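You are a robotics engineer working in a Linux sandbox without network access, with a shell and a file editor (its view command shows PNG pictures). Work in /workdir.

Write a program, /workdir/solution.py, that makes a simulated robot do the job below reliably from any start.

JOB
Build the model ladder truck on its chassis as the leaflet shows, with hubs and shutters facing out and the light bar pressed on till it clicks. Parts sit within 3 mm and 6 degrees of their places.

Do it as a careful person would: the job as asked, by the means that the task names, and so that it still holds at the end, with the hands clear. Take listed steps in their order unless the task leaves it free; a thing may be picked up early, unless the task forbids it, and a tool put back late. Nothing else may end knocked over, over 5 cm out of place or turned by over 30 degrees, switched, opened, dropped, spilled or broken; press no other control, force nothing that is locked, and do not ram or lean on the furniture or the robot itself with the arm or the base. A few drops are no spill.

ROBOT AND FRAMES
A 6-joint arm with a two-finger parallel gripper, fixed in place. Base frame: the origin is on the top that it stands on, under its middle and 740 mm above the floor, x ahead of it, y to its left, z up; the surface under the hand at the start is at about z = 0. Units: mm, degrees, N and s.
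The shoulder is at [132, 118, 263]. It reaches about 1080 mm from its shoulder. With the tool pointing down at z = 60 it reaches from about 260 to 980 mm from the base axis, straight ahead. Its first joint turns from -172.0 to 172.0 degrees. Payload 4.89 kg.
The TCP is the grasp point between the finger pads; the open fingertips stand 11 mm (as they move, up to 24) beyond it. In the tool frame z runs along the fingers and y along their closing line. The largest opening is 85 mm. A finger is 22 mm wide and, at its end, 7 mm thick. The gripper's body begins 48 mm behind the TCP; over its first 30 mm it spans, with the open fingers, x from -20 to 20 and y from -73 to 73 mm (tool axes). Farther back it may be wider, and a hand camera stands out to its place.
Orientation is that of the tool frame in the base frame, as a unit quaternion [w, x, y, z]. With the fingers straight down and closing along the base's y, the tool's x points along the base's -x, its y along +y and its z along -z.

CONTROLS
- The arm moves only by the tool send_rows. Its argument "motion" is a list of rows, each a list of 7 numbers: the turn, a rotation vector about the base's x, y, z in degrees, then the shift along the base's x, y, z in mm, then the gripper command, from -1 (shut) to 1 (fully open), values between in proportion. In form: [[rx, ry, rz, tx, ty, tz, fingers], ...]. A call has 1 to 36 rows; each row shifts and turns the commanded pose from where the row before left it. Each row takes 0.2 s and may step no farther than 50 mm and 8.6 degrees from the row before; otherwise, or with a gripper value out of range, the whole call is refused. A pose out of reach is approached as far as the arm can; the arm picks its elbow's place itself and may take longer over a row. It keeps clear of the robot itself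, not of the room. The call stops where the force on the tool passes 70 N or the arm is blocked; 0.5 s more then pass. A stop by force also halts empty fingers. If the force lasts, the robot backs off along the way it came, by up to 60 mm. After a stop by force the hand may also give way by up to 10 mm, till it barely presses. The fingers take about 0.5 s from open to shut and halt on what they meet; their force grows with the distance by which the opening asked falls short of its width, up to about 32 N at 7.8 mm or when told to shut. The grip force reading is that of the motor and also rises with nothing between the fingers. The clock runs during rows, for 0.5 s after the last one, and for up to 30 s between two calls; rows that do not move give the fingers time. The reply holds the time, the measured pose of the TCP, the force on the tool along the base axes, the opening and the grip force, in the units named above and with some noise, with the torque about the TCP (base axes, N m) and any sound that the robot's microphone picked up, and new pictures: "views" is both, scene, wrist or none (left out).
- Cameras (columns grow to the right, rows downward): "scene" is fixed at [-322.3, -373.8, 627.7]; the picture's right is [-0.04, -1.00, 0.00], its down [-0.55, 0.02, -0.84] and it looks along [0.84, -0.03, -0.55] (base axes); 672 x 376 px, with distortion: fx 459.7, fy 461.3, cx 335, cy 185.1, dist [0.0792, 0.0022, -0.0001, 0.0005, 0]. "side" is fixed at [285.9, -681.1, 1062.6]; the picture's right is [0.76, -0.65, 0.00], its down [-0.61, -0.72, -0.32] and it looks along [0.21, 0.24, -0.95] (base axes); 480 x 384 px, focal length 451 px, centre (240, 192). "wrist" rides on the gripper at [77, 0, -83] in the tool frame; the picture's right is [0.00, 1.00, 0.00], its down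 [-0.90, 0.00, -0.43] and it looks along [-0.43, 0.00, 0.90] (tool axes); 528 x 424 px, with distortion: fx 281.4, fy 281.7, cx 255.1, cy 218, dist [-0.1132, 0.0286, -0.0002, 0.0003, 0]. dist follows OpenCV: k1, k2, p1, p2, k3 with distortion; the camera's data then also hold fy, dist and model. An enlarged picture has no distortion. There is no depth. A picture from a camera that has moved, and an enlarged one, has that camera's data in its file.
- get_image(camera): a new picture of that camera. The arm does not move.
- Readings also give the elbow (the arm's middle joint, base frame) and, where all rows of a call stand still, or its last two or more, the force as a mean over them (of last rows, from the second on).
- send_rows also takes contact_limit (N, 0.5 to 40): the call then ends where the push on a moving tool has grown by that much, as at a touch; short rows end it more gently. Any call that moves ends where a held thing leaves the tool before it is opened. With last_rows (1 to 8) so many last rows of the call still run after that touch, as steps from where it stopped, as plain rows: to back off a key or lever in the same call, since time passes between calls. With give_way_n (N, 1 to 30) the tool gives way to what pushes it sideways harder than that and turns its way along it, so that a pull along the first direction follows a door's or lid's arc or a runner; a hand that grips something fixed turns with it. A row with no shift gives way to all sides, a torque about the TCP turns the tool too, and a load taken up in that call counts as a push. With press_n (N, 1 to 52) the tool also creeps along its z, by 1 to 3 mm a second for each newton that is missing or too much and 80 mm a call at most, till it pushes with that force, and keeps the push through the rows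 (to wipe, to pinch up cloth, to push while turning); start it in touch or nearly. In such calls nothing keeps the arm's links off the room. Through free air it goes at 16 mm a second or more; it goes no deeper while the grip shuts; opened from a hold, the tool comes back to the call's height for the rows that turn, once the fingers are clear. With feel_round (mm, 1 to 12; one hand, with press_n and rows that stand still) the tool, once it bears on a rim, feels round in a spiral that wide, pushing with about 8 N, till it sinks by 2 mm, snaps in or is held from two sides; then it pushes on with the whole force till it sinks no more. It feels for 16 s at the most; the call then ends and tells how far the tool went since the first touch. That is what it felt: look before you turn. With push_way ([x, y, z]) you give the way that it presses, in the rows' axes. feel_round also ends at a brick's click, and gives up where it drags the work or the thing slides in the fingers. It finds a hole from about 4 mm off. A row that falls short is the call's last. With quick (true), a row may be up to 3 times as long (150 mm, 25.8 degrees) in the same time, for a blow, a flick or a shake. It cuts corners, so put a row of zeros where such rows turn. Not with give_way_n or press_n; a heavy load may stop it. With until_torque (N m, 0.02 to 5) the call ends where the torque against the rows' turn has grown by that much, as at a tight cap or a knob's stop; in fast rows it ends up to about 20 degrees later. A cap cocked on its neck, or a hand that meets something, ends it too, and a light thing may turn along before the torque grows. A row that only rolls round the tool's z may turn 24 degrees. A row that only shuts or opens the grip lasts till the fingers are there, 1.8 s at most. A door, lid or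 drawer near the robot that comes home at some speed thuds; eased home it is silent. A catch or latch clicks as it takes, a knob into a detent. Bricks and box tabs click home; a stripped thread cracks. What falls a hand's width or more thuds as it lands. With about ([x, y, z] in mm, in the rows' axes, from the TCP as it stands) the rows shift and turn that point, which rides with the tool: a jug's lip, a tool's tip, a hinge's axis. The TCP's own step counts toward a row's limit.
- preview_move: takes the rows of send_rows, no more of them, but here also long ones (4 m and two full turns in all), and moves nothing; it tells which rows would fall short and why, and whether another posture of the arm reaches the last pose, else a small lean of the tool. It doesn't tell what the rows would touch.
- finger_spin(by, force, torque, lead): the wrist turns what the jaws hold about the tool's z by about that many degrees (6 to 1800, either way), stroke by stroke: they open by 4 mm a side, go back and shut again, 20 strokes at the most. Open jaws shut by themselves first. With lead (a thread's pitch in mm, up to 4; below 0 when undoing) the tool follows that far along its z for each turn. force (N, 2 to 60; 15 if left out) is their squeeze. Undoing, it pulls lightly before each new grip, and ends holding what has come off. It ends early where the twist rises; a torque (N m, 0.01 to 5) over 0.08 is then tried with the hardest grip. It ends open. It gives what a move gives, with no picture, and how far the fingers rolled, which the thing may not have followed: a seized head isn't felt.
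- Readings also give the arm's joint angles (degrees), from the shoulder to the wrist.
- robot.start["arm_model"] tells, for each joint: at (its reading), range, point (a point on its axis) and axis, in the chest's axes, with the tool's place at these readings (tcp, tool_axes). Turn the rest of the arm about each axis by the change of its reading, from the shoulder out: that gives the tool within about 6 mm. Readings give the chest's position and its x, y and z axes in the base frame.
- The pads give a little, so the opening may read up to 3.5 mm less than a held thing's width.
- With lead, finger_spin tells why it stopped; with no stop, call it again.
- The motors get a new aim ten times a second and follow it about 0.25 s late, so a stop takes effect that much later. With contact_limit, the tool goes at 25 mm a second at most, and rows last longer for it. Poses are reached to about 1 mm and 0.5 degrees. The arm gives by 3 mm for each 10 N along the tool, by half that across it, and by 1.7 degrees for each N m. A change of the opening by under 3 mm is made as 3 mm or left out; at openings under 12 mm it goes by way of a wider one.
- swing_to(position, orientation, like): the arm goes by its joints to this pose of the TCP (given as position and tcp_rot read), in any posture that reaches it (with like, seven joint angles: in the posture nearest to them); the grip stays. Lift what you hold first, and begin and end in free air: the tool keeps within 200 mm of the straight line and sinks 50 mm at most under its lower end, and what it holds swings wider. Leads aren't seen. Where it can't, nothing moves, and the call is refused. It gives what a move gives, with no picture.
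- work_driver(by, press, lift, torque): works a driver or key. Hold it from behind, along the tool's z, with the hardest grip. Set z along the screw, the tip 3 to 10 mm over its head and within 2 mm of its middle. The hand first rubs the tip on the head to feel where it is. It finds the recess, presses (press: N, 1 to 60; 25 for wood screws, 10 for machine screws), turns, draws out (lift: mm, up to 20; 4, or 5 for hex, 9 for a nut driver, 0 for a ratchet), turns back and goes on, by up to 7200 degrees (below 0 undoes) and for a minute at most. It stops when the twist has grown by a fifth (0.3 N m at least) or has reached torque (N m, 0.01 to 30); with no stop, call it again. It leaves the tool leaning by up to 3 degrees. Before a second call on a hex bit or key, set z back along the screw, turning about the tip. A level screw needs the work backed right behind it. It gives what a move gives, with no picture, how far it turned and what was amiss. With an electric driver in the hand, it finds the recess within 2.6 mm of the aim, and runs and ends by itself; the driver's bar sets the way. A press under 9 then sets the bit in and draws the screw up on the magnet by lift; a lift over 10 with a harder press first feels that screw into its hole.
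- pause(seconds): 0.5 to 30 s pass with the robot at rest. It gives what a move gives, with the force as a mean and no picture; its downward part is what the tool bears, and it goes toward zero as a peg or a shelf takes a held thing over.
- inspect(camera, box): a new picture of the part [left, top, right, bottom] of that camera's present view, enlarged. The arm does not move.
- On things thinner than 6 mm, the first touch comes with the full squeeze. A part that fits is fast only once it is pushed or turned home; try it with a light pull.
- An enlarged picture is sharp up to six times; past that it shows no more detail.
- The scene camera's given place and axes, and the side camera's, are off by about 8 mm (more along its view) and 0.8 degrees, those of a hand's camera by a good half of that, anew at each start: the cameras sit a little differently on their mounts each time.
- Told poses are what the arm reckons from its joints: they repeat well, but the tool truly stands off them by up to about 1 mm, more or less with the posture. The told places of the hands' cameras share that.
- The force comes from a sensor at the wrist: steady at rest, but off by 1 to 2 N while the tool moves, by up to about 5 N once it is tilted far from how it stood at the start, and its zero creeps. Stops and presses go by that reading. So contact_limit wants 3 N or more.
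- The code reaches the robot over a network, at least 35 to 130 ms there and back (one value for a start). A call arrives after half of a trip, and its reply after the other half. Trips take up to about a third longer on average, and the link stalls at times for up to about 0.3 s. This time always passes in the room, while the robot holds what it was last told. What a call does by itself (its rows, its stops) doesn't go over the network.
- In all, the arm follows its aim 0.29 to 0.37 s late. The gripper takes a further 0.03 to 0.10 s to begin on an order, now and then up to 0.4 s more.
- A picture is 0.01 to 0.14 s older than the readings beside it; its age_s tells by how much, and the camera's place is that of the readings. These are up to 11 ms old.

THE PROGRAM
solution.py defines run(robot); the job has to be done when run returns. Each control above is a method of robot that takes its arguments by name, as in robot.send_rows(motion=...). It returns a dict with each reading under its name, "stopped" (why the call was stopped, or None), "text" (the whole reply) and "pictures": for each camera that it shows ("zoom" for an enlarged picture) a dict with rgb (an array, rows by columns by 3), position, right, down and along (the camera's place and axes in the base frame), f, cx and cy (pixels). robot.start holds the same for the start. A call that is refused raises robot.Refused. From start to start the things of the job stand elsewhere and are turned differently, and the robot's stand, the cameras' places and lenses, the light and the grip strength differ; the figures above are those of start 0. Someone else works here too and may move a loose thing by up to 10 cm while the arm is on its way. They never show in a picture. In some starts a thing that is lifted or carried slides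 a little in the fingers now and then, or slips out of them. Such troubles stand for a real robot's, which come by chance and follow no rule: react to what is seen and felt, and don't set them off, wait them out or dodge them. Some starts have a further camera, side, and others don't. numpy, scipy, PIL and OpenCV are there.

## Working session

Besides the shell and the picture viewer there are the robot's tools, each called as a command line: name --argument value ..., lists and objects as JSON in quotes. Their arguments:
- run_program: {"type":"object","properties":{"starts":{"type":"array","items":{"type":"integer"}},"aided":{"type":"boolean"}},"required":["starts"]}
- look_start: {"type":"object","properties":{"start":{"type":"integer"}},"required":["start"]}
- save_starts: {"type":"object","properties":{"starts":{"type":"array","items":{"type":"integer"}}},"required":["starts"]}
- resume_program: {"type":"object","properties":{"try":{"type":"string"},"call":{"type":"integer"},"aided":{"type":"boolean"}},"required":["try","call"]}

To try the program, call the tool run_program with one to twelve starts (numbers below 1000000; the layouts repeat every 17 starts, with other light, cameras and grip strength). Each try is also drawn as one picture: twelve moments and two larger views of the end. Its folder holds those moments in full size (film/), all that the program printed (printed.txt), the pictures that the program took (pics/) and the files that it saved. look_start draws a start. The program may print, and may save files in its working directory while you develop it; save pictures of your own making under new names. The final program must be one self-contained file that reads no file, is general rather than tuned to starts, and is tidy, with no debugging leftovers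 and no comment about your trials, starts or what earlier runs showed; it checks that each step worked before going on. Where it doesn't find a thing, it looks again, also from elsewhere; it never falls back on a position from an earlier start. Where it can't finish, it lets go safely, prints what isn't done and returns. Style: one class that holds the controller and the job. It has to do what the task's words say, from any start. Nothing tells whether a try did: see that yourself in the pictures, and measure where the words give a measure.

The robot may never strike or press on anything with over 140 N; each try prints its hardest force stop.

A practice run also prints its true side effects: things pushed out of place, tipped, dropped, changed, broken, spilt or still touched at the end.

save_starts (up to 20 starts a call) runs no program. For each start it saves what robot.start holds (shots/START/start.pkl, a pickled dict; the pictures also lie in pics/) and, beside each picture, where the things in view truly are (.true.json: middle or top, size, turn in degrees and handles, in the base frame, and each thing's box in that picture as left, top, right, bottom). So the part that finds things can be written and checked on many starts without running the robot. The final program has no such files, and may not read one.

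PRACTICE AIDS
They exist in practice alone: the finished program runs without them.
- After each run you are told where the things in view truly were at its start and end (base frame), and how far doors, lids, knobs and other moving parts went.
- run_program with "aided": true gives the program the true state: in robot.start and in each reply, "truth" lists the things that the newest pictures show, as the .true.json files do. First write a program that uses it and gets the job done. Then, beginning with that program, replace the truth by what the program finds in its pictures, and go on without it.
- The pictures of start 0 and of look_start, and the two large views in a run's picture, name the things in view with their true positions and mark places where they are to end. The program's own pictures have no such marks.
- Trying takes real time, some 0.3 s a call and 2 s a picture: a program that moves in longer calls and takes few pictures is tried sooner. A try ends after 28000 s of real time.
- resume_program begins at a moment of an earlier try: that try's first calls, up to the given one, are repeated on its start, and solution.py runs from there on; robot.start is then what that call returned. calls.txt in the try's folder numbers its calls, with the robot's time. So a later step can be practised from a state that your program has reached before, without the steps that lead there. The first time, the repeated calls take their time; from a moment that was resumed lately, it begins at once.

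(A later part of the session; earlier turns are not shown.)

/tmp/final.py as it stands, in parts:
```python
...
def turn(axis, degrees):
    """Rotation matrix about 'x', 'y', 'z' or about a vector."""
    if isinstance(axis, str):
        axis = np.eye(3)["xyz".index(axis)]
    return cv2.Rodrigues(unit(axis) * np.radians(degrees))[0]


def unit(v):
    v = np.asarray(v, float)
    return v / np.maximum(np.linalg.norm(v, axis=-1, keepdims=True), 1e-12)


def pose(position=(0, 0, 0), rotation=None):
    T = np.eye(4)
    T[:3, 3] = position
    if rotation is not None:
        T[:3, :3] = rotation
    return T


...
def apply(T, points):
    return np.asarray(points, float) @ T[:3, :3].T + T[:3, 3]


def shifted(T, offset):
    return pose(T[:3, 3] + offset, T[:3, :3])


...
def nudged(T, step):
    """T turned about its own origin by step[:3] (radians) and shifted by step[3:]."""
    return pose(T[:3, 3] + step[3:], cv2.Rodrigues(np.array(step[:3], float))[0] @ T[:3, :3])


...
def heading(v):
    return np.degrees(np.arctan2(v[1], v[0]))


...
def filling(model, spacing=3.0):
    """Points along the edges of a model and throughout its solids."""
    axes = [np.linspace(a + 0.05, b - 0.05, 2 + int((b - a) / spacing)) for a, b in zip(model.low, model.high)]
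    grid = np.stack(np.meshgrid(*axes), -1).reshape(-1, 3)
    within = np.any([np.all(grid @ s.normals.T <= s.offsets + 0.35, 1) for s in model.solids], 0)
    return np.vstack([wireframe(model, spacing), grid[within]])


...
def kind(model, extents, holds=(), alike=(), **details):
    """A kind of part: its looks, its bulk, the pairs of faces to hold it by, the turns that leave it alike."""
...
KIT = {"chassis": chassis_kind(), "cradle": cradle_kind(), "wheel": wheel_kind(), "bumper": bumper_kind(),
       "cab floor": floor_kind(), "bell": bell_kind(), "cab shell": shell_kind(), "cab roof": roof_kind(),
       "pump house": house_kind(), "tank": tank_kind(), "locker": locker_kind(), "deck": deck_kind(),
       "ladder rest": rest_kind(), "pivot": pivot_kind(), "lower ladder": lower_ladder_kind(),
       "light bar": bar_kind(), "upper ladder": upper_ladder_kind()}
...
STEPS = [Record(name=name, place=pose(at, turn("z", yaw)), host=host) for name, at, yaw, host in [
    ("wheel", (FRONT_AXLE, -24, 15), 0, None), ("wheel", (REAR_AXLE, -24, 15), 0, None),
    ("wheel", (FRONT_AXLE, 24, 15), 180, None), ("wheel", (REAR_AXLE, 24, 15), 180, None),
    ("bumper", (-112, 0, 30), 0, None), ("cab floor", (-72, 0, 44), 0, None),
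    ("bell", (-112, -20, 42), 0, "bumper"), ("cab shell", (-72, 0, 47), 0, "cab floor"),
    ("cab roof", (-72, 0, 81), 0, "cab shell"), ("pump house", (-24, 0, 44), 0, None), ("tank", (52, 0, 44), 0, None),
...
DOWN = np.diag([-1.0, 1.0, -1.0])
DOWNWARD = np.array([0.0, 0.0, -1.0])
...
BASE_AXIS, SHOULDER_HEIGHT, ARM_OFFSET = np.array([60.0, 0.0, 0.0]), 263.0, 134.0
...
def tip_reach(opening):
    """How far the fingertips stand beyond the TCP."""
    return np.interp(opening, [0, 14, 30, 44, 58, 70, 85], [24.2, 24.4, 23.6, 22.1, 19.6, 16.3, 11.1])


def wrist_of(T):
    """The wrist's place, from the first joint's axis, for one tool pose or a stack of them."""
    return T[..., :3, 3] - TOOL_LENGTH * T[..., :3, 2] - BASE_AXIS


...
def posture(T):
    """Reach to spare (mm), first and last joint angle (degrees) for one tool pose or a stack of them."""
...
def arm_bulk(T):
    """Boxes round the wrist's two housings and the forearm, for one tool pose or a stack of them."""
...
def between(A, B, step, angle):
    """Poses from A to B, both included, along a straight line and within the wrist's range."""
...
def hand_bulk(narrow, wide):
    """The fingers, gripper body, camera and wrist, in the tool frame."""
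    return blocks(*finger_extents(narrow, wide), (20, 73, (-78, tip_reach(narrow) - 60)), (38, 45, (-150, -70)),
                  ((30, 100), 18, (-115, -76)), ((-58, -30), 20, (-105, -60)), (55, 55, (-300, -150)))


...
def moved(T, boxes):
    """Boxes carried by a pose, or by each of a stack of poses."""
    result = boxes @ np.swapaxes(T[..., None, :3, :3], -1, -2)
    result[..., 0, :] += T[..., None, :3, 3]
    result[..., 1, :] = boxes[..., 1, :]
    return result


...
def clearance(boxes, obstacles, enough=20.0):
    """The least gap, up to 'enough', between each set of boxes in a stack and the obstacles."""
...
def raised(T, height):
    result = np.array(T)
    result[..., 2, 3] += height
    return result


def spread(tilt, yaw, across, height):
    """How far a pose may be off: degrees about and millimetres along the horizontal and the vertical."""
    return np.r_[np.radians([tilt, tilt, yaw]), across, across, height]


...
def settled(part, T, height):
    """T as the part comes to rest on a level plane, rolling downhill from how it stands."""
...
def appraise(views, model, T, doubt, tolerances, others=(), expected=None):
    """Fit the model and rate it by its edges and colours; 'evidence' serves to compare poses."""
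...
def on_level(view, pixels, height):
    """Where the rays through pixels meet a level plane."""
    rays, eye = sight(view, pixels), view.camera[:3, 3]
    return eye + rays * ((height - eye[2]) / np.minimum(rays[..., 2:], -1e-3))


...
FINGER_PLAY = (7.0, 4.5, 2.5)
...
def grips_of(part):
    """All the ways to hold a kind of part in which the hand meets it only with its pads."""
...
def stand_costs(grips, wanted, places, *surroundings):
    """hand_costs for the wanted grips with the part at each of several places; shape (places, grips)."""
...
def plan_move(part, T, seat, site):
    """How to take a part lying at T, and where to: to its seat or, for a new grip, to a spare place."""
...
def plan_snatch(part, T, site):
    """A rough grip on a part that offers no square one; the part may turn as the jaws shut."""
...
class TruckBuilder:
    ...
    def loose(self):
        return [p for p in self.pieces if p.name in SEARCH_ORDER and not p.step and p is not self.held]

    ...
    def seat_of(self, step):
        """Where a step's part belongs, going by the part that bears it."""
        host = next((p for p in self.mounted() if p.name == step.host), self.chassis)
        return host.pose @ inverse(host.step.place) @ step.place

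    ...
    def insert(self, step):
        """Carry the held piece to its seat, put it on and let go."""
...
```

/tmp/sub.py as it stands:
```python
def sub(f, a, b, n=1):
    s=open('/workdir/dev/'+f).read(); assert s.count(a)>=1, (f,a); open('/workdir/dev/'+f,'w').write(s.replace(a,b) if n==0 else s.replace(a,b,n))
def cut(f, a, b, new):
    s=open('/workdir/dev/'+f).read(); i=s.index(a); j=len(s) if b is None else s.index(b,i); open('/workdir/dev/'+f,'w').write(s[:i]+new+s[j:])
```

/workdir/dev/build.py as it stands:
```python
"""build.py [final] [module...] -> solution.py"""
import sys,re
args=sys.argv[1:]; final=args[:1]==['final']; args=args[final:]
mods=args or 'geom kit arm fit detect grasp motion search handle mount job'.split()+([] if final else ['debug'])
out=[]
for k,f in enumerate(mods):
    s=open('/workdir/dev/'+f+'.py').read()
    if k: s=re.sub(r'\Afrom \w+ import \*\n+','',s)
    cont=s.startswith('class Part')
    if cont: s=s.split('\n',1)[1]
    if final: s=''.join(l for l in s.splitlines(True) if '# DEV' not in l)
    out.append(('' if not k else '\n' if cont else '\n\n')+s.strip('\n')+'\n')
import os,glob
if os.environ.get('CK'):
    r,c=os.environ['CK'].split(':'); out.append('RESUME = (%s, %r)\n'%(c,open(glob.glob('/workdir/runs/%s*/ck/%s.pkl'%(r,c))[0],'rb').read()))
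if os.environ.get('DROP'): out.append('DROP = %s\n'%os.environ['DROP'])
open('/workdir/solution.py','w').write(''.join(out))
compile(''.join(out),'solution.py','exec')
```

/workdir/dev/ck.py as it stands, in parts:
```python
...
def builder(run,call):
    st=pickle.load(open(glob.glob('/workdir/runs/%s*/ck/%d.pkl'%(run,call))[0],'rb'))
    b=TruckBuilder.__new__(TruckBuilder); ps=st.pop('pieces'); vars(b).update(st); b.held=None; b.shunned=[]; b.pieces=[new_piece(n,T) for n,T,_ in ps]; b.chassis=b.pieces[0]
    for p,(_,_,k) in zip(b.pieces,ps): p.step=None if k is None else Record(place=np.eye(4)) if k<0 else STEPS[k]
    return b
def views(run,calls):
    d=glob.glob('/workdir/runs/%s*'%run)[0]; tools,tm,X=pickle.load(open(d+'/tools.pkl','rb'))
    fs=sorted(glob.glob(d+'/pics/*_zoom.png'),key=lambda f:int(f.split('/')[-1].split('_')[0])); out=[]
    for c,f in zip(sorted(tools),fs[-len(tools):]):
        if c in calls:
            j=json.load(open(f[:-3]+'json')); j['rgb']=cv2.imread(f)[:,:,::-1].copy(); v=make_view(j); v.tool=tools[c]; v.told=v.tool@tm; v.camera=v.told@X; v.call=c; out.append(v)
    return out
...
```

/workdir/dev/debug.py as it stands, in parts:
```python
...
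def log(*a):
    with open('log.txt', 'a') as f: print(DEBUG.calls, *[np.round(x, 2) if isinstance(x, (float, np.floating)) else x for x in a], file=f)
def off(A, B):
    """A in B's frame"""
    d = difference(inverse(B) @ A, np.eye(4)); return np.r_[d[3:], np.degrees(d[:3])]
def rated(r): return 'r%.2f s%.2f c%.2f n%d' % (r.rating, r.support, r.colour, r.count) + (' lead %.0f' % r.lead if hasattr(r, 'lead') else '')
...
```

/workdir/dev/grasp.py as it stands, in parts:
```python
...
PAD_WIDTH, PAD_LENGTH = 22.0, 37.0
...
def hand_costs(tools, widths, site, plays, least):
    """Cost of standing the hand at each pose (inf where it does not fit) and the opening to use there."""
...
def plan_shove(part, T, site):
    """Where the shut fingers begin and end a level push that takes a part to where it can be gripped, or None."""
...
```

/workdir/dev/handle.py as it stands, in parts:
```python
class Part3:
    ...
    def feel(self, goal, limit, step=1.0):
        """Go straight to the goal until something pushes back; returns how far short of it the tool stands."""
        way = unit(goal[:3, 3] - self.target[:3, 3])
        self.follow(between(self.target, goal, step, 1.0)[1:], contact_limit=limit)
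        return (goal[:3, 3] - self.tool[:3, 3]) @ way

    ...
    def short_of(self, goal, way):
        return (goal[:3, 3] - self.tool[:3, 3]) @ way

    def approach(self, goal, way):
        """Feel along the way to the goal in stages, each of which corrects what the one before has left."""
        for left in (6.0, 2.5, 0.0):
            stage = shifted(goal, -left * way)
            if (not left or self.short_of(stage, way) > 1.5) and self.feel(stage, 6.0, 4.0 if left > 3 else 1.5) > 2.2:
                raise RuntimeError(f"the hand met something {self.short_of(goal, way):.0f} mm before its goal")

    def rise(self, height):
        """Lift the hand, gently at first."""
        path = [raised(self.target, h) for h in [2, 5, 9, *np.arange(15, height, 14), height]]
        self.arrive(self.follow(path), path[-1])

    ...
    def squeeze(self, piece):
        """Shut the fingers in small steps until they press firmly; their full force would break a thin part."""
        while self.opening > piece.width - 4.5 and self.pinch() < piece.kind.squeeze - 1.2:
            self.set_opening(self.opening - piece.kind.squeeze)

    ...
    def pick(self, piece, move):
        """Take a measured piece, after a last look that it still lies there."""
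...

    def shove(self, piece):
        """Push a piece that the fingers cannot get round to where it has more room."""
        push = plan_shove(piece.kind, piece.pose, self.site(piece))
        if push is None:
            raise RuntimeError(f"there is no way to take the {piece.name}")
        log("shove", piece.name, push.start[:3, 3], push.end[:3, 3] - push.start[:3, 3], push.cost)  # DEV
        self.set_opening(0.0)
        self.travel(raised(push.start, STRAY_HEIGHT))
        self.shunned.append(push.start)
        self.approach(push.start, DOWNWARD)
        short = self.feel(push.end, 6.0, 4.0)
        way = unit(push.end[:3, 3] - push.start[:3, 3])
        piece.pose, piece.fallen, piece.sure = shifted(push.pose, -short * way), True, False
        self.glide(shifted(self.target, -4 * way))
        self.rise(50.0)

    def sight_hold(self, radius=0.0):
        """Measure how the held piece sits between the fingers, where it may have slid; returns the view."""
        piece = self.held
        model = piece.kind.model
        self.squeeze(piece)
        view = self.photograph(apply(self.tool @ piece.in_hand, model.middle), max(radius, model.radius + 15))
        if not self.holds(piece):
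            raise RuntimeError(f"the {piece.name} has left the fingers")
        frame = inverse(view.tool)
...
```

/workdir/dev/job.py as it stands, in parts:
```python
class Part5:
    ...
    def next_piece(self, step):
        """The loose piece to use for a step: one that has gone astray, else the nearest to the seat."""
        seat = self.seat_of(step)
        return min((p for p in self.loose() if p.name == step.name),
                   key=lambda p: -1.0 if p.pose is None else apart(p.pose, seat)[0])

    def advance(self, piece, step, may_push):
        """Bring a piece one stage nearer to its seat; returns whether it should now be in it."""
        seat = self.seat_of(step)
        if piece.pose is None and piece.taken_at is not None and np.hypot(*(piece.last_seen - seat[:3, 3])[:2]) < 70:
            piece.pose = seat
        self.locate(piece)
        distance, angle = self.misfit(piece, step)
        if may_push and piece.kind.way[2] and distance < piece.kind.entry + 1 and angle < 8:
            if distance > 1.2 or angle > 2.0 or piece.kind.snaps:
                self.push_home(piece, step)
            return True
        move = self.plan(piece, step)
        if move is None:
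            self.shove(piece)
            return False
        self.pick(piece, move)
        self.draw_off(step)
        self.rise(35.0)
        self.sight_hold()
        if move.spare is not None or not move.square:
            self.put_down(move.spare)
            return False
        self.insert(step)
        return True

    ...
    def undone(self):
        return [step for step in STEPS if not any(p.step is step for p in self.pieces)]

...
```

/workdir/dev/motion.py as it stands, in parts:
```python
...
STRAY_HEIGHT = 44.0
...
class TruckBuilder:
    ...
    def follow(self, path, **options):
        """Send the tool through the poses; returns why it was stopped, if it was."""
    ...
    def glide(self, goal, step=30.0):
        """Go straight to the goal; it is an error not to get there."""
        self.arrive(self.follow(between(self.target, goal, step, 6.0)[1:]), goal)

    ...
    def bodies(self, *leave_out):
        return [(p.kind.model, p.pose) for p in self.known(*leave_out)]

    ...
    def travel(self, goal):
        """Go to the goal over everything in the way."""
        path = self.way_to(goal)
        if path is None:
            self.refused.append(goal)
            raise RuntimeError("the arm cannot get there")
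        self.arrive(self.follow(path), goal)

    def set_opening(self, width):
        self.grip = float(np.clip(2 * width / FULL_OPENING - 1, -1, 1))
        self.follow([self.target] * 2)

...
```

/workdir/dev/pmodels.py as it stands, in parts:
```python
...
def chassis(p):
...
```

View /tmp/m.png

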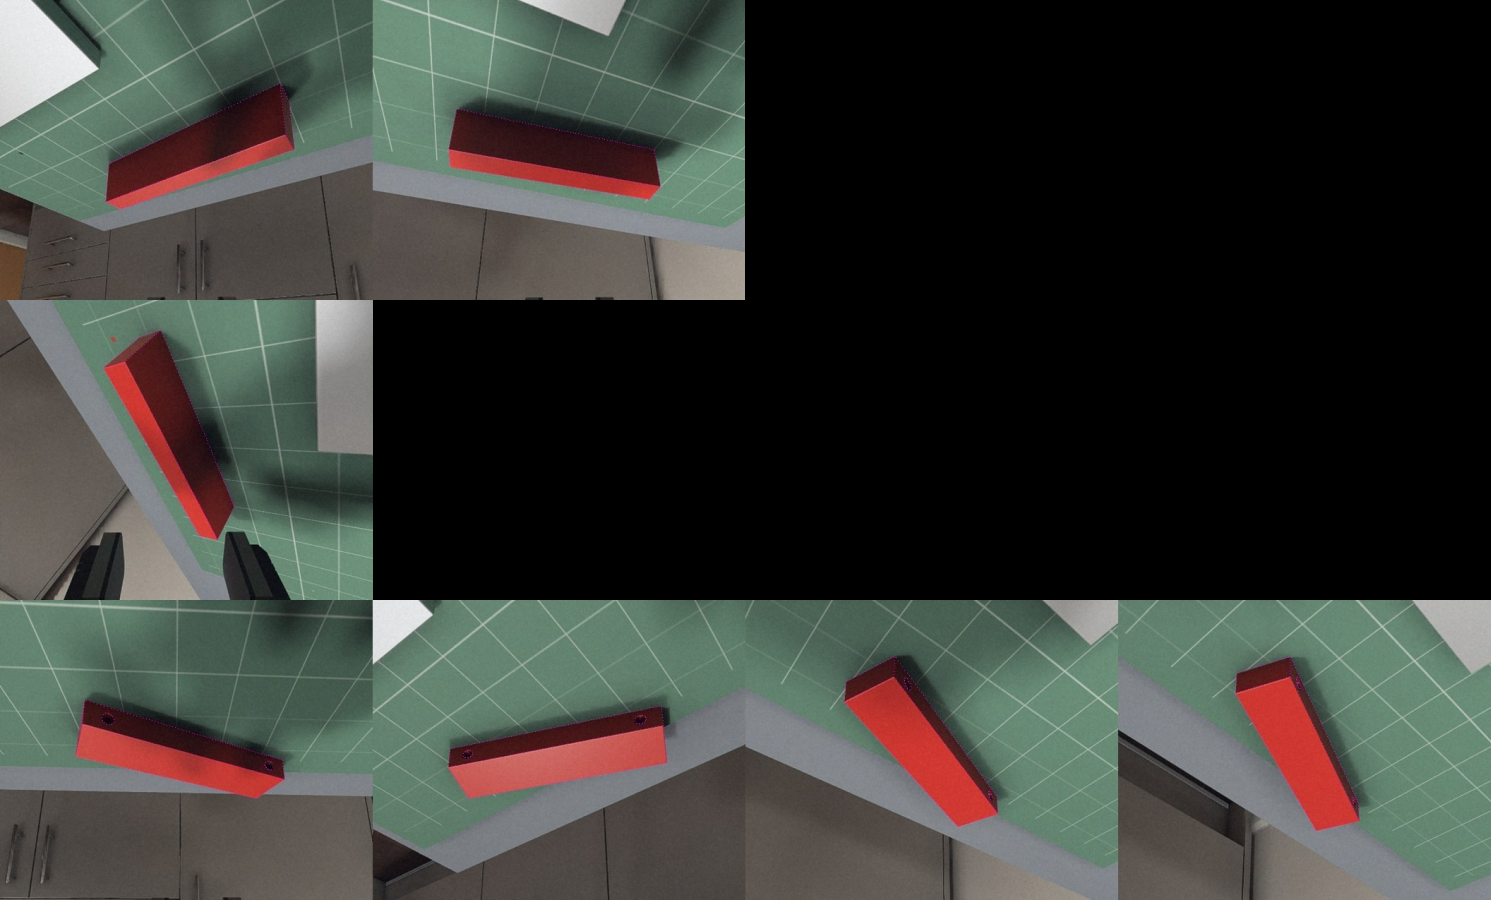

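```bash
cd /workdir && awk '$1>=764 && $1<=830' runs/033_start1014/log.txt | cut -c1-170; echo; awk '$1>=518 && $1<=590' runs/033_start1015/log.txt | cut -c1-170; echo; awk '$1>=857 && $1<=1060' runs/033_start1014/log.txt | cut -c1-170;
```

```text
764   truck s0.73 n1495 [-0.19 -0.03  0.23  0.02 -0.07  0.05]
764 check tank r0.75 s0.79 c0.96 n324 lead inf [ 0.36  0.33 -0.1   0.34  0.02 -0.26]
764 ===== locker
770 examine locker r0.67 s0.75 c0.89 n533 lead 177 [-0.12  0.08  0.04  0.12 -0.18 -0.  ]
770 plan w13+14 tip [-18.76   0.     5.22] dir [ 0.17  0.   -0.98] lean 10 cost 9.64 [0.   0.   1.   9.33] 
774 pick locker r0.81 s0.81 c0.99 n116 [-0.04 -0.18  0.03  0.01 -0.04 -0.07]
780   shut 13.3 4.7 of 13.4 at [-0.35  0.36 -0.72  0.28  0.14  0.17] [-0.6 -0.7  1.2]
782   hold r0.73 s0.74 c0.98 n62 [-0.07  0.13 -0.02] [-0.02 -0.21  0.14] 13.3
786   hold r0.74 s0.75 c0.99 n65 [-0.06 -0.07  0.02] [ 0.02  0.37 -0.  ] 13.3
789 put down locker 0 0.53 [-0.8 -0.4  2. ]
797 examine locker r0.61 s0.73 c0.83 n816 lead 353 [ 0.03  0.21 -1.5  -0.13 -0.88 -0.43]
797 plan w13+25 tip [ 2.07 -0.13  6.17] dir [ 0.26 -0.   -0.97] lean 15 cost 3.88  SNATCH
801 pick locker r0.65 s0.79 c0.83 n173 [-0.28 -0.69  0.01  0.04  0.   -0.03]
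809   shut 13.6 4.1 of 13.4 at [0.61 0.38 0.17 0.18 0.3  0.05] [-0.3 -0.4  1.1]
811   hold r0.67 s0.67 c1.00 n52 [-0.01  0.01  0.02] [ 0.02 -0.07 -0.08] 13.6
811   slid refused from s0.67 n52 to r0.76 s0.76 c1.00 n59 [ 0.52  0.04 -1.69] True
815   hold r0.63 s0.64 c1.00 n53 [-0.    0.05 -0.01] [0.   0.09 0.1 ] 13.6
815   slid refused from s0.64 n53 to r0.75 s0.75 c1.00 n57 [ 0.47  0.07 -1.93] True
818 put down locker 96 -0.16 [-1.  -0.3  2. ]
826 examine locker r0.80 s0.82 c0.99 n342 lead 378 [ 0.06 -0.01  0.21 -0.18 -0.1  -0.07]
826 plan w13+14 tip [-0.   0.  24.5] dir [ 0.  0. -1.] lean 0 cost 4.35  
830 pick locker r0.79 s0.81 c0.98 n168 [-0.42 -0.18 -0.    0.01 -0.02  0.  ]

518   truck s0.76 n1529 [ 0.45  0.02 -0.13  0.06 -0.1  -0.01]
518 check tank r0.79 s0.81 c0.98 n323 lead inf [ 0.12  0.43 -0.04  0.7  -0.04 -0.04]
518 ===== locker
525 examine locker r0.66 s0.76 c0.87 n603 lead 216 [-0.42 -0.58  0.4  -0.45 -0.06 -0.17]
525 plan w13+14 tip [-9.  0.  3.] dir [ 0.  0. -1.] lean 0 cost 8.76 [0.   0.   1.   8.42] 
529 pick locker r0.81 s0.81 c0.99 n122 [-0.19  0.19  0.05 -0.01 -0.04 -0.1 ]
535   shut 13.3 4.7 of 13.4 at [-0.04  0.13 -0.4  -0.   -0.03  0.4 ] [-1.9  1.3  0.6]
537   hold r0.75 s0.76 c0.98 n54 [-0.16  0.07 -0.02] [0.01 0.13 0.18] 13.3
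541   hold r0.71 s0.73 c0.97 n54 [-0.07  0.01  0.01] [ 0.    0.24 -0.1 ] 13.3
544 put down locker 0 0.56 [-2.   1.2  1.1]
552 examine locker r0.81 s0.82 c0.99 n350 lead 639 [-0.11 -0.27 -0.86  0.34  0.56 -0.44]
552 plan w13+23 tip [-0.05 -0.12 13.2 ] dir [-0.01  0.   -1.  ] lean 30 cost 9.1  SNATCH
556 pick locker r0.81 s0.83 c0.98 n186 [-0.23 -0.12  0.05 -0.    0.02  0.02]
562    stopped: stopped in row 2: the held thing left the tool; the commanded pose is now the measured one
564   shut 13.3 5.0 of 13.4 at [ 0.23  0.4  -0.44 -0.01  0.01 -0.19] [-1.3  1.5 -0.8]
566   hold r0.70 s0.71 c0.98 n71 [-0.02  0.09 -0.02] [ 0.01 -0.19  0.15] 13.3
570   hold r0.71 s0.73 c0.98 n71 [ 0.03 -0.04  0.01] [-0.04  0.09 -0.  ] 13.3
573 put down locker 96 -0.73 [-1.4  0.8  0.3]
584 examine locker r0.66 s0.77 c0.86 n784 lead 50 [ 0.17 -0.52  0.14  0.29  0.01  0.08]
584 plan w13+14 tip [-0.   0.  24.5] dir [ 0.  0. -1.] lean 0 cost 4.35  
588 pick locker r0.79 s0.82 c0.97 n171 [-0.07  0.21  0.05  0.    0.01 -0.11]

857   truck s0.71 n1813 [-0.25  0.02  0.18 -0.01  0.04 -0.01]
857 check locker r0.68 s0.77 c0.88 n592 lead 201 [ 0.22 -0.39 -0.08 -0.12 -0.05  0.02]
857 ===== locker
866 examine locker r0.65 s0.75 c0.87 n757 lead 56 [ 1.88 -0.01  0.45 -0.04 -0.01 -0.05]
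866 plan w13+14 tip [-0.   0.  24.5] dir [ 0.  0. -1.] lean 0 cost 4.35  
870 pick locker r0.78 s0.81 c0.97 n122 [ 0.03 -0.14 -0.01  0.    0.04  0.09]
876   shut 13.3 5.0 of 13.4 at [-0.28  0.49 -0.35 -0.2   0.14 -0.26] [-0.8 -0.3  0.9]
877    stopped: stopped in row 6: the held thing left the tool; the commanded pose is now the measured one
877 TROUBLE the locker has slipped out of the fingers
906 search locker True [0.72 0.61 0.54 0.52] [-299.21  -78.31    0.94    0.01   -0.01    1.  ]
915 examine locker r0.64 s0.76 c0.85 n760 lead 56 [ 0.01  0.44 -0.88  0.41  0.3  -0.09]
915 plan w13+14 tip [-0.   0.  24.5] dir [ 0.  0. -1.] lean 0 cost 4.35  
919 pick locker r0.79 s0.81 c0.97 n122 [ 0.05 -0.05  0.02 -0.    0.02  0.09]
925   shut 13.6 5.0 of 13.4 at [ 0.01  0.1  -0.22  0.14 -0.32  0.22] [-1.3 -0.7  0.9]
927   hold r0.77 s0.78 c0.99 n73 [-0.15  0.16 -0.07] [ 0.04  0.04 -0.07] 13.3
929    stopped: stopped in row 9: the held thing left the tool; the commanded pose is now the measured one
929 TROUBLE the locker has slipped out of the fingers
958 search locker True [0.61 0.55 0.35 0.17] [-167.29  -30.43    7.62   -0.03   -0.99   -0.11]
967 examine locker r0.67 s0.73 c0.91 n1333 lead 93 [-0.43  0.54  0.77  6.42 -0.06 -1.8 ]
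967 plan w28+14 tip [ 6.76 -1.27 14.  ] dir [0.64 0.77 0.  ] lean 40 cost 31.99 [-1.    0.    0.   67.31] 
971 pick locker r0.64 s0.69 c0.93 n330 [-0.13 -0.07  0.1   0.03 -0.02 -0.05]
977   shut 28.1 4.7 of 28.0 at [ 0.14 -0.77 -0.13  0.33 -0.16 -0.41] [-1.6 -0.9  1.8]
979   hold r0.49 s0.59 c0.84 n241 [-0.29  0.07  0.03] [ 0.02 -0.24  0.2 ] 28.1
983   hold r0.44 s0.52 c0.85 n238 [0.73 0.38 0.35] [ 0.37  0.39 -0.31] 28.1
983   slid 1.2 from s0.52 n238 to r0.51 s0.61 c0.84 n235 [0.72 0.08 1.55] [ 1.05  1.01 -0.37]
986 put down locker 0 -0.08 [-2.4 -1.   2.3]
997 examine locker r0.72 s0.76 c0.94 n666 lead 22 [-0.1   1.56  0.33 -1.21 -0.12  0.09]
1000 examine locker r0.72 s0.77 c0.93 n844 lead 22 [-0.16  1.77  0.43 -0.87 -0.12  0.14]
1000 plan w13+14 tip [ 6.47  0.   15.63] dir [ 0.64  0.   -0.77] lean 50 cost 17.17 [0.   0.   1.   9.33] 
1004 pick locker r0.79 s0.79 c1.00 n69 [-0.02 -0.13 -0.11 -0.24 -0.03 -0.01]
1010   shut 13.3 5.3 of 13.4 at [ 0.27 -0.13 -0.99  0.08 -0.05  0.58] [-2.1 -0.3  0.6]
1012   hold r0.75 s0.77 c0.98 n71 [-0.02  0.01 -0.09] [-0.13  0.08 -0.02] 13.3
1016   hold r0.68 s0.70 c0.97 n70 [-0.3   0.    0.13] [ 0.07 -0.09  0.03] 13.3
1019 put down locker 0 0.24 [ 0.5 -0.4  2.6]
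1030 examine locker r0.72 s0.77 c0.93 n930 lead 61 [ 0.07  0.32  0.    0.37 -0.11  0.04]
1030 plan w13+14 tip [-0.   0.  24.5] dir [ 0.  0. -1.] lean 0 cost 4.35  
1034 pick locker r0.81 s0.82 c0.99 n123 [-0.   -0.08  0.04 -0.    0.01 -0.25]
1040   shut 13.3 5.0 of 13.4 at [-0.38 -0.49 -0.34 -0.15 -0.13  0.28] [-1.1 -0.1  1.9]
1042   hold r0.76 s0.77 c0.99 n72 [-0.17  0.17 -0.05] [0.08 0.06 0.15] 13.3
1045   hold r0.73 s0.74 c0.99 n72 [ 0.02 -0.03 -0.06] [-0.04 -0.   -0.09] 13.3
1045   truck s0.78 n445 [ 0.23  0.36 -0.18  0.04  0.01  0.04]
1050   hold r0.75 s0.77 c0.98 n66 [ 0.06 -0.02  0.03] [-0.01 -0.09 -0.04] 13.3
1050   truck s0.77 n825 [-0.02 -0.03  0.01  0.05  0.01  0.01]
1053   touch, short 5.05 [-0.1 -0.2  0.8] [-0.15 -0.31 -5.05  0.08  0.02  0.01]
1054   pushed, short 3.45 [-0.8  0.   2.1] [-0.43 -0.31 -3.45  0.08  0.02  0.01]
1054   centre [-0.08  0.53]
```

```bash
cd /workdir && cat > /tmp/t1.py <<'E'
import sys; sys.path.insert(0,'/workdir/dev')
from ck import *
import os; os.chdir('/tmp')
for run,c,d in (('033_start1014',764,[0.03,0.21,-1.5,-0.13,-0.88,-0.43]),('033_start1015',518,[-0.11,-0.27,-0.86,0.34,0.56,-0.44])):
    b=builder(run,c); step=b.undone()[0]; p=b.next_piece(step); seat=b.seat_of(step)
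    m=plan_move(p.kind,p.pose,seat,b.site(p)); print(m.cost,m.spare[:3,3],b.mat[2,3],b.chassis.pose[2,3],p.pose[2,3])
    for k in (0,1):
        p.pose=m.spare@nudged(np.eye(4),k*np.r_[np.radians(d[3:]),d[:3]])
        site=b.site(p); g=grips_of(p.kind); ev=np.ones(len(g.pose),bool)
        for least in (0.4,-0.6):
            direct=g.cost+stand_costs(g,ev,[raised(seat,4.0)],site,[3.5],least)[0].min(0); print(' direct',least,np.isfinite(direct).sum(),direct.min())
        t=stand_costs(g,ev,[p.pose],site,FINGER_PLAY,1.2)[0][0]; print(' taking',np.isfinite(t).sum(),(t+direct).min())
        n=plan_move(p.kind,p.pose,seat,site); print(n and n.cost)
    tank=[q for q in b.pieces if q.name=='tank'][0]; print(off(tank.pose,b.chassis.pose))
E
python /tmp/t1.py; sed -n 209,226p dev/kit.py
```

```text
9.633850292293777 [ 420.01 -386.15    9.33] 9.312118540240169 9.62536524981386 9.865855339032693
 direct 0.4 15 4.114263936793793
 direct -0.6 15 4.114263936793793
 taking 2247 4.346822076328677
4.346822076328677
 direct 0.4 15 4.114263936793793
 direct -0.6 15 4.114263936793793
 taking 2217 4.348456986010152
4.348456986010152
[52.33  0.18 43.98  0.    0.   -0.28]
8.765109421984084 [ 384.76 -350.9     8.42] 8.399366648132093 8.386085063128087 8.345937197512757
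 direct 0.4 15 4.114627561188746
 direct -0.6 15 4.114627561188746
 taking 2270 4.34718570072363
4.34718570072363
 direct 0.4 15 4.114627561188746
 direct -0.6 15 4.114627561188746
 taking 2242 4.348072473225025
4.348072473225025
[52.11  0.1  43.98  0.   -0.   -0.02]

# The leaflet's steps in their order: the part, its place and turn on the chassis, and the part that bears it.
STEPS = [Record(name=name, place=pose(at, turn("z", yaw)), host=host) for name, at, yaw, host in [
    ("wheel", (FRONT_AXLE, -24, 15), 0, None), ("wheel", (REAR_AXLE, -24, 15), 0, None),
    ("wheel", (FRONT_AXLE, 24, 15), 180, None), ("wheel", (REAR_AXLE, 24, 15), 180, None),
    ("bumper", (-112, 0, 30), 0, None), ("cab floor", (-72, 0, 44), 0, None),
    ("bell", (-112, -20, 42), 0, "bumper"), ("cab shell", (-72, 0, 47), 0, "cab floor"),
    ("cab roof", (-72, 0, 81), 0, "cab shell"), ("pump house", (-24, 0, 44), 0, None), ("tank", (52, 0, 44), 0, None),
    ("locker", (52, 22.3, 44), 180, None), ("locker", (52, -22.3, 44), 0, None), ("deck", (52, 0, 72), 0, "tank"),
    ("ladder rest", (-24, 0, 80), 0, "pump house"), ("pivot", (84, 0, 81), 0, "deck"),
    ("lower ladder", (11.8, 0, 99), 0, None), ("light bar", (-91, 0, 92.3), 0, "cab roof"),
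    ("upper ladder", (11.8, 0, 101), 0, "lower ladder")]]

# Parts are searched for in this order, so that the plain ones cannot be mistaken for the small ones.
SEARCH_ORDER = ["deck", "cab roof", "pump house", "tank", "locker", "cab shell", "cab floor", "lower ladder",
                "upper ladder", "pivot", "wheel", "bumper", "light bar", "bell", "ladder rest"]

MAT_SIZE = np.array([760.0, 330.0, 9.0])
```

```bash
cd /workdir && cat > /tmp/t1.py <<'E'
import sys; sys.path.insert(0,'/workdir/dev')
from ck import *
import os; os.chdir('/tmp')
for run,c,cs in (('033_start1014',764,range(790,798)),('033_start1015',518,range(545,553))):
    b=builder(run,c); step=b.undone()[0]; p=b.next_piece(step); seat=b.seat_of(step)
    m=plan_move(p.kind,p.pose,seat,b.site(p)); vs=views(run,cs); print([v.call for v in vs], 'refused',len(b.refused))
    r=appraise(vs,p.kind.model,m.spare,spread(4,5,4,3),(3,2,1.2,.8,.5,.35),b.bodies(p)); print(rated(r),off(r.pose,m.spare),r.pose[:3,3],heading(r.pose[:3,0]))
    p.pose=r.pose; site=b.site(p); g=grips_of(p.kind); ev=np.ones(len(g.pose),bool)
    direct=g.cost+stand_costs(g,ev,[raised(seat,4.0)],site,[3.5],0.4)[0].min(0)
    t=stand_costs(g,ev,[p.pose],site,FINGER_PLAY,1.2)[0][0]; print(' taking',np.isfinite(t).sum(),(t+direct).min(),np.isnan(t).sum())
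    k=np.argmin(t+direct); print(posture(p.pose@g.pose[k]), wrist_of(p.pose@g.pose[k]))
    n=plan_move(p.kind,p.pose,seat,site); print(n and n.cost)
    s=plan_snatch(p.kind,p.pose,site); print(s.cost,s.tool[:3,2])
    n=[int(f.split('/')[-1][:-4]) for f in glob.glob('/workdir/runs/%s/ck/*.pkl'%run)]; b2=builder(run,min(x for x in n if x>c)); print('refused later',[wrist_of(T) for T in b2.refused])
E
python /tmp/t1.py; sed -n 786,803p runs/033_start1014/calls.txt | cut -c1-200
```

```text
[794, 797] refused 0
r0.00 s0.00 c0.00 n0 [0. 0. 0. 0. 0. 0.] [ 420.01 -386.15    9.33] -45.000000000000014
 taking 2247 4.346822076328677 0
(np.float64(340.6478456037052), np.float64(-61.71004047093415), np.float64(163.28995952906587)) [ 360.01 -386.15  300.22]
4.346822076328677
2.6151668351870576 [ 0.  0. -1.]
refused later []
[549, 552] refused 0
r0.00 s0.00 c0.00 n0 [0. 0. 0. 0. 0. 0.] [ 384.76 -350.9     8.42] -45.000000000000014
 taking 2270 4.34718570072363 0
(np.float64(288.95764179789984), np.float64(-63.49164009807858), np.float64(161.5083599019214)) [ 324.76 -350.9   299.31]
4.34718570072363
2.6151668351870576 [ 0.  0. -1.]
refused later []
786 1081.1 s inspect
787 1082.6 s send_rows
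788 1085.6 s send_rows
789 1088.5 s send_rows
790 1089.9 s send_rows
791 1092.0 s send_rows
792 1092.2 s preview_move
793 1095.6 s send_rows
794 1095.7 s inspect
795 1095.9 s preview_move
796 1098.2 s send_rows
797 1098.3 s inspect
798 1100.8 s preview_move
799 1101.0 s preview_move
800 1106.1 s send_rows
801 1106.2 s inspect
802 1107.2 s send_rows
803 1109.9 s send_rows
```

```bash
cd /workdir && cat > /tmp/t1.py <<'E'
import sys; sys.path.insert(0,'/workdir/dev')
from ck import *
import os; os.chdir('/tmp')
for run,c,cs in (('033_start1014',764,range(790,798)),('033_start1015',518,range(545,553))):
    b=builder(run,c); step=b.undone()[0]; p=b.next_piece(step); seat=b.seat_of(step); vs=views(run,cs)
    mid=on_level(vs[0],vs[0].size/2.,23.0); print(mid)
    r=max((appraise(vs,p.kind.model,pose((*mid[:2],9),turn('z',y)),spread(4,10,10,3),(8,5,3,2,1.2,.8,.5,.35),b.bodies(p)) for y in range(0,360,15)),key=lambda r:r.evidence); print(rated(r),r.pose[:3,3],heading(r.pose[:3,0]))
    p.pose=r.pose; site=b.site(p); g=grips_of(p.kind); ev=np.ones(len(g.pose),bool)
    direct=g.cost+stand_costs(g,ev,[raised(seat,4.0)],site,[3.5],0.4)[0].min(0)
    t=stand_costs(g,ev,[p.pose],site,FINGER_PLAY,1.2)[0][0]; print(' taking',np.isfinite(t).sum(),(t+direct).min(),np.isnan(t).sum())
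    k=np.argmin(direct); print(posture(p.pose@g.pose[k]), wrist_of(p.pose@g.pose[k]), clearance(arm_bulk(p.pose@g.pose[k]),site.things,30.))
    n=plan_move(p.kind,p.pose,seat,site); print(n and n.cost)
    s=plan_snatch(p.kind,p.pose,site); print(s.cost,s.tool[:3,2])
E
python /tmp/t1.py
```

```text
[ 669.84 -722.03   23.  ]
r0.34 s0.76 c0.44 n43 [ 673.8  -723.68    9.07] 48.064651997067536
 taking 0 inf 0
(np.float64(-23.262993173851214), np.float64(-57.7927136969489), np.float64(74.14264069884378)) [ 614.09 -723.47  299.96] 30.0
None
9.543322860878321 [ 0.42 -0.01 -0.91]
[ 871.51 -625.13   23.  ]
r0.80 s0.83 c0.97 n132 [ 876.88 -626.11    9.05] 51.256183246934775
 taking 0 inf 0
(np.float64(-100.81082217046526), np.float64(-44.98695205356006), np.float64(83.75793383211844)) [ 814.1  -624.26  299.93] 30.0
NoneTraceback (most recent call last):
  File "/tmp/t1.py", line 13, in <module>
    s=plan_snatch(p.kind,p.pose,site); print(s.cost,s.tool[:3,2])
                                             ^^^^^^
AttributeError: 'NoneType' object has no attribute 'cost'
```

```bash
cd /workdir && python - <<'E'
import sys; sys.path.insert(0,'/workdir/dev')
from sub import *
s=open('dev/grasp.py').read()
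s+='''

def plan_drag(part, T, site):
    """Like plan_shove, for a part that lies too far out: the fingers press on its top and draw it in."""
    points, middle = apply(T, filling(part.model)), apply(T, part.model.middle)
    top = points[points[:, 2] > points[:, 2].max() - 1.5]
    spots = (0.8 * top + 0.2 * top.mean(0))[::1 + len(top) // 40]
    outward, bulk = heading(middle - BASE_AXIS), moved(raised(T, 2.0), part.bulk)
    corners = np.array(list(itertools.product((-PAD_WIDTH / 2, PAD_WIDTH / 2), (-7, 7), [tip_reach(0)])))
    tools, levers = [], []
    for yaw, lean, roll in itertools.product((-20, 0, 20), (0, 25, 38, 45, 51), range(0, 360, 15)):
        R = turn("z", outward + yaw) @ turn("y", -lean) @ DOWN @ turn("z", roll)
        tips = corners @ R.T
        lowest = tips[tips[:, 2] < tips[:, 2].min() + 0.5].mean(0)
        tools += [pose(spot - lowest, R) for spot in spots]
        levers += [np.linalg.norm((spot - middle)[:2]) for spot in spots]
    tools = np.array(tools)
    cost = hand_costs(tools, np.zeros(len(tools)), site, [0.0], 1.0)[0] + np.array(levers) / 20
    cost[clearance(moved(raised(tools, 4.0), hand_bulk(0, 0)), bulk, 1.0) < 0] = np.inf
    tight = min(0.0, clearance(bulk, site.things)) - 1.5
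    for length, yaw in itertools.product((80, 50, 25), (0, 20, -20, 40, -40)):
        way = -length * turn("z", outward + yaw)[:, 0]
        swept = moved(np.array([pose(way * s) for s in np.linspace(0, 1, 9)]), bulk)
        ends = pose(way) @ tools
        total = cost + hand_costs(ends, np.zeros(len(ends)), site, [0.0], 1.0)[0]
        if np.isfinite(total.min()) and clearance(swept, site.things).min() >= tight:
            return Record(start=tools[total.argmin()], end=ends[total.argmin()], pose=shifted(T, way), cost=total.min())
    return None
'''
open('dev/grasp.py','w').write(s)
cut('handle.py','''    def shove(self, piece):''','''    def sight_hold(''','''    def lift_off(self, piece):
        """Raise a piece that is still askew in the jaws, which follow as it turns square."""
        for _ in range(10):
            if self.opening > piece.width + 0.8:
                self.glide(raised(self.target, 2.5))
                self.squeeze(piece)

    def shove(self, piece):
        """Push a piece that the fingers cannot get round to where it has more room, or draw it within reach."""
        site = self.site(piece)
        push = plan_shove(piece.kind, piece.pose, site)
        move = push or plan_drag(piece.kind, piece.pose, site)
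        if move is None:
            raise RuntimeError(f"there is no way to take the {piece.name}")
        log("shove" if push else "drag", piece.name, move.start[:3, 3], move.end[:3, 3] - move.start[:3, 3], move.cost)  # DEV
        stroke = move.end[:3, 3] - move.start[:3, 3]
        self.set_opening(0.0)
        self.travel(raised(move.start, STRAY_HEIGHT))
        self.shunned.append(move.start)
        self.approach(raised(move.start, 0.0 if push else 4.0), DOWNWARD)
        if push:
            self.feel(move.end, 6.0, 4.0)
        else:
            pressing = float(np.clip(self.force[2] + 6, 3, 12))
            self.push(DOWNWARD, 10.0, 3.5)
            path = between(self.target, shifted(self.target, stroke), 3.0, 1.0)
            self.follow([self.target] * 6 + list(path[1:]), press_n=pressing, push_way=DOWNWARD.tolist())
            log("  dragged", pressing, self.force, self.tool[:3, 3] - move.end[:3, 3])  # DEV
        piece.pose = shifted(move.pose, -self.short_of(move.end, unit(stroke)) * unit(stroke))
        piece.fallen, piece.sure = True, False
        self.glide(shifted(self.target, -4 * (unit(stroke) if push else DOWNWARD)))
        self.rise(50.0)

''')
sub('job.py','''        self.pick(piece, move)
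''','''        self.pick(piece, move)
        if not move.square:
            self.lift_off(piece)
''')
E
python dev/build.py; cat > /tmp/t1.py <<'E'
import sys; sys.path.insert(0,'/workdir/dev')
from ck import *
import os; os.chdir('/tmp')
b=builder('033_start1010',574); step=b.undone()[0]; p=b.next_piece(step); seat=b.seat_of(step)
p.pose=pose((839,-753,15.7),turn('z',22)@turn('x',90))@pose(-p.kind.model.middle)
t=time.time(); print(plan_shove(p.kind,p.pose,b.site(p))); d=plan_drag(p.kind,p.pose,b.site(p)); print(time.time()-t, d and (d.start,d.end[:3,3]-d.start[:3,3],d.cost,posture(d.start)))
rng=np.random.default_rng(0)
for name in ('locker','deck','tank'):
  part=KIT[name]; out=''
  for k in range(14):
    T=settled(part,pose(apply(b.mat,(rng.uniform(320,385),rng.uniform(-120,60),0)),Rotation.random(random_state=rng).as_matrix())@pose(-part.model.middle),9)
    site=b.site(*b.loose()); r=np.linalg.norm(apply(T,part.model.middle)[:2])
    w='move' if plan_move(part,T,b.seat_of([s for s in STEPS if s.name==name][-1]) if name=='locker' else raised(b.chassis.pose,150),site) else 'snatch' if plan_snatch(part,T,site) else 'shove' if plan_shove(part,T,site) else 'drag' if plan_drag(part,T,site) else 'NONE'
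    out+=' %.0f:%s'%(r,w)
  print(name,out,flush=True)
E
python /tmp/t1.py
```

```text
None
2.901931047439575 (array([[   0.86,    0.09,    0.51,  816.05],
       [   0.38,   -0.79,   -0.49, -738.78],
       [   0.35,    0.61,   -0.71,   47.79],
       [   0.  ,    0.  ,    0.  ,    1.  ]]), array([-79.8 ,   5.62,   0.  ]), np.float64(10.061106895457316), (np.float64(4.303584393748679), np.float64(-53.09752685746696), np.float64(113.55982010430662)))
locker  1130:move 1132:move 1145:drag 1109:snatch 1129:snatch 1134:move 1127:drag 1128:snatch 1100:snatch 1111:move 1115:move 1110:snatch 1126:snatch 1139:NONE
deck  1143:NONE 1096:drag 1152:drag 1108:drag 1129:move 1150:NONE 1154:drag 1097:snatch 1108:drag 1127:drag 1097:move 1097:snatch 1145:NONE 1140:drag
tank  1121:drag 1141:drag 1101:move 1128:drag 1155:NONE 1110:drag 1152:move 1095:move 1149:NONE 1121:move 1127:drag 1130:drag 1144:move 1114:move
```

```bash
cd /workdir && CK=033_start1010:574 python dev/build.py && sed -n 632,638p runs/033_start1010/calls.txt
```

```text
632 854.8 s preview_move
633 857.0 s send_rows
634 857.2 s inspect
635 862.0 s send_rows
636 862.1 s preview_move
637 864.3 s send_rows
638 864.4 s inspect
```

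resume_program --try "033_start1010" --call 634 --aided true

```text
start 1010: the program ran to its end; ended at 2059 s after 811 calls; force stops 0; side effects: none; picture: runs/034_start1010/film.png
truly, at the start (base frame, mm): model truck chassis middle [661.0, -428.0, 34.0], turned -45.0 degrees; model wheel middle [521.0, -435.0, 23.0], turned -45.0 degrees; model wheel middle [565.0, -479.0, 23.0], turned -45.0 degrees; model wheel middle [609.0, -522.0, 23.0], turned -45.0 degrees; model wheel middle [653.0, -566.0, 23.0], turned -45.0 degrees; silver bumper middle [483.0, -346.0, 18.0], turned 98.0 degrees; cab floor middle [487.0, -232.0, 24.0], turned -45.0 degrees; red cab shell middle [420.0, -298.0, 28.0], turned -45.0 degrees; white cab roof middle [393.0, -467.0, 18.0], turned 88.0 degrees; silver pump house middle [353.0, -207.0, 30.0], turned 61.0 degrees; blue water tank middle [908.0, -611.0, 26.0], turned -41.0 degrees; red side locker middle [821.0, -614.0, 23.0], turned -45.0 degrees; red side locker middle [826.0, -723.0, 23.0], turned 48.0 degrees; silver top deck middle [718.0, -696.0, 17.0], turned -137.0 degrees; yellow ladder pivot middle [604.0, -663.0, 24.0], turned -71.0 degrees; black ladder rest middle [284.0, -349.0, 22.0], turned -61.0 degrees
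truly, at the end (base frame, mm): model truck chassis middle [660.0, -428.0, 34.0], turned -45.0 degrees; model wheel middle [593.0, -394.0, 37.0], turned -45.0 degrees; model wheel middle [626.0, -361.0, 37.0], turned 135.0 degrees; model wheel middle [680.0, -483.0, 37.0], turned 135.0 degrees; model wheel middle [714.0, -449.0, 37.0], turned -45.0 degrees; silver bumper middle [581.0, -349.0, 48.0], turned -43.0 degrees; cab floor middle [609.0, -378.0, 68.0], turned -45.0 degrees; red cab shell middle [609.0, -378.0, 75.0], turned -45.0 degrees; white cab roof middle [609.0, -378.0, 99.0], turned -45.0 degrees; silver pump house middle [643.0, -411.0, 74.0], turned 135.0 degrees; blue water tank middle [696.0, -465.0, 70.0], turned -45.0 degrees; red side locker middle [713.0, -449.0, 67.0], turned 135.0 degrees; red side locker middle [833.0, -756.0, 16.0], turned 31.0 degrees; silver top deck middle [717.0, -696.0, 17.0], turned -137.0 degrees; yellow ladder pivot middle [603.0, -663.0, 24.0], turned -71.0 degrees; black ladder rest middle [283.0, -348.0, 22.0], turned -61.0 degrees
Stopped: the locker could not be mounted.
Not mounted: locker, deck, ladder rest, pivot, lower ladder, light bar, upper ladder.
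```

```bash
cd /workdir; cut -c1-220 runs/034_start1010/log.txt | grep -v examine | head -60; grep -n "stopped\|press" runs/034_start1010/log.txt | head; ls runs/034_start1010/fits | head -20 | tr '\n' ' '
```

```text
574 ===== locker
607 search locker False [0.51 0.46 0.35 0.31] [357.62 -22.18  -9.85   0.03   0.23   0.97]
607 search locker True [0.83 0.8  0.69 0.67] [371.45 -28.59   6.45  -0.01   1.    -0.01]
619 drag locker [ 809.21 -744.48   46.83] [-79.8    5.63   0.  ] 10.2
627   dragged 5.0 [9.1 0.4 5.3] [  1.39  -1.05 -13.63]
665 search locker True [0.83 0.8  0.7  0.69] [371.63 -29.31   6.52  -0.     1.    -0.01]
677 drag locker [ 803.87 -750.02   47.47] [-79.8   5.7   0. ] 10.2
685   dragged 5.1 [ 9.3 -0.4  5.5] [  1.32  -0.68 -14.97]
723 search locker True [0.82 0.78 0.7  0.7 ] [370.84 -29.65   7.15  -0.     1.    -0.01]
735 drag locker [ 807.54 -745.87   47.53] [-79.8   5.7   0. ] 10.2
743   dragged 5.3 [ 9.3 -0.6  5.5] [  0.46  -0.73 -15.03]
781 search locker True [0.83 0.79 0.7  0.7 ] [371.43 -29.69   6.34  -0.     1.    -0.01]
793 drag locker [ 802.64 -750.73   47.03] [-79.8    5.71   0.  ] 10.2
801   dragged 5.6 [ 9.5 -1.1  6.4] [  2.26  -0.48 -14.03]
839 search locker True [0.82 0.8  0.72 0.72] [369.8  -30.15   7.25   0.     1.    -0.01]
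851 drag locker [ 793.33 -755.39   47.51] [-79.79   5.73   0.  ] 10.84
859   dragged 5.3 [ 8.4 -0.6  4.4] [  1.46  -0.33 -14.41]
897 search locker True [0.83 0.8  0.72 0.71] [370.25 -30.26   6.78  -0.     1.    -0.01]
909 drag locker [ 814.31 -740.2    47.32] [-79.79   5.76   0.  ] 10.1
917   dragged 5.0 [ 8.7 -0.1  5. ] [  1.69   0.14 -15.72]
955 search locker True [0.83 0.8  0.73 0.72] [374.99 -31.41   6.17  -0.01   1.    -0.01]
967 drag locker [ 793.18 -761.43   46.  ] [-79.78   5.91   0.  ] 10.84
975   dragged 5.4 [10.2 -0.1  5.9] [  2.3   -0.58 -13.3 ]
1013 search locker True [0.83 0.8  0.73 0.72] [373.82 -30.32   5.74  -0.01   1.    -0.01]
1025 drag locker [ 788.95 -765.65   46.49] [-79.78   5.86   0.  ] 11.18
1033   dragged 4.6 [ 8.2 -0.3  4.6] [  0.14  -0.31 -14.99]
1071 search locker True [0.82 0.79 0.73 0.73] [371.69 -31.     7.45   0.     1.    -0.  ]
1083 drag locker [ 796.92 -757.48   46.43] [-79.78   5.9    0.  ] 11.2
1091   dragged 4.8 [9.9 0.4 5.9] [  1.97  -0.32 -14.93]
1129 search locker True [0.83 0.8  0.74 0.74] [371.89 -32.61   6.74  -0.     1.    -0.01]
1141 drag locker [ 790.91 -763.03   46.11] [-79.77   6.03   0.  ] 12.34
1149   dragged 4.7 [ 9.2 -0.7  4.4] [  1.37   0.   -13.31]
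1187 search locker True [0.83 0.8  0.73 0.72] [371.94 -32.26   6.4   -0.01   1.    -0.01]
1199 drag locker [ 801.6  -757.62   46.31] [-79.77   6.03   0.  ] 12.62
1207   dragged 4.4 [10.4 -2.   5.2] [  1.77   0.09 -14.41]
1245 search locker True [0.83 0.8  0.73 0.72] [371.62 -32.41   6.7   -0.     1.    -0.01]
1257 drag locker [ 793.15 -761.81   47.18] [-79.77   6.05   0.  ] 12.34
1265   dragged 3.6 [ 9.  -1.   3.6] [  1.53  -0.34 -14.68]
1303 search locker True [0.83 0.8  0.73 0.72] [371.28 -32.41   5.96  -0.01   1.    -0.01]
1315 drag locker [ 791.01 -763.54   47.69] [-79.77   6.07   0.  ] 10.84
1323   dragged 3.9 [10.  -0.9  4.8] [  0.86  -0.53 -14.79]
1361 search locker True [0.83 0.8  0.73 0.72] [371.11 -32.73   5.75  -0.01   1.    -0.01]
1373 drag locker [ 796.22 -758.06   46.7 ] [-79.77   6.08   0.  ] 10.5
1381   dragged 3.3 [ 8.6 -0.3  3.3] [  1.05  -0.32 -15.3 ]
1383 FAILED Traceback (most recent call last):
  File "solution.py", line 2400, in work
    action()
    ~~~~~~^^
  File "solution.py", line 2381, in build
    self.mount(step)
    ~~~~~~~~~~^^^^^^
  File "solution.py", line 2341, in mount
    raise RuntimeError(f"the {step.name} could not be mounted")
RuntimeError: the locker could not be mounted

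1385 END real 1533 s
0580_examine_locker.jpg 0619_examine_locker.jpg 0638_examine_locker.jpg 0677_examine_locker.jpg 0696_examine_locker.jpg 0735_examine_locker.jpg 0754_examine_locker.jpg 0793_examine_locker.jpg 0812_examine_locker.jpg 0851_examine_locker.jpg 0870_examine_locker.jpg 0909_examine_locker.jpg 0928_examine_locker.jpg 0967_examine_locker.jpg 0986_examine_locker.jpg 1025_examine_locker.jpg 1044_examine_locker.jpg 1083_examine_locker.jpg 1102_examine_locker.jpg 1141_examine_locker.jpg 
```

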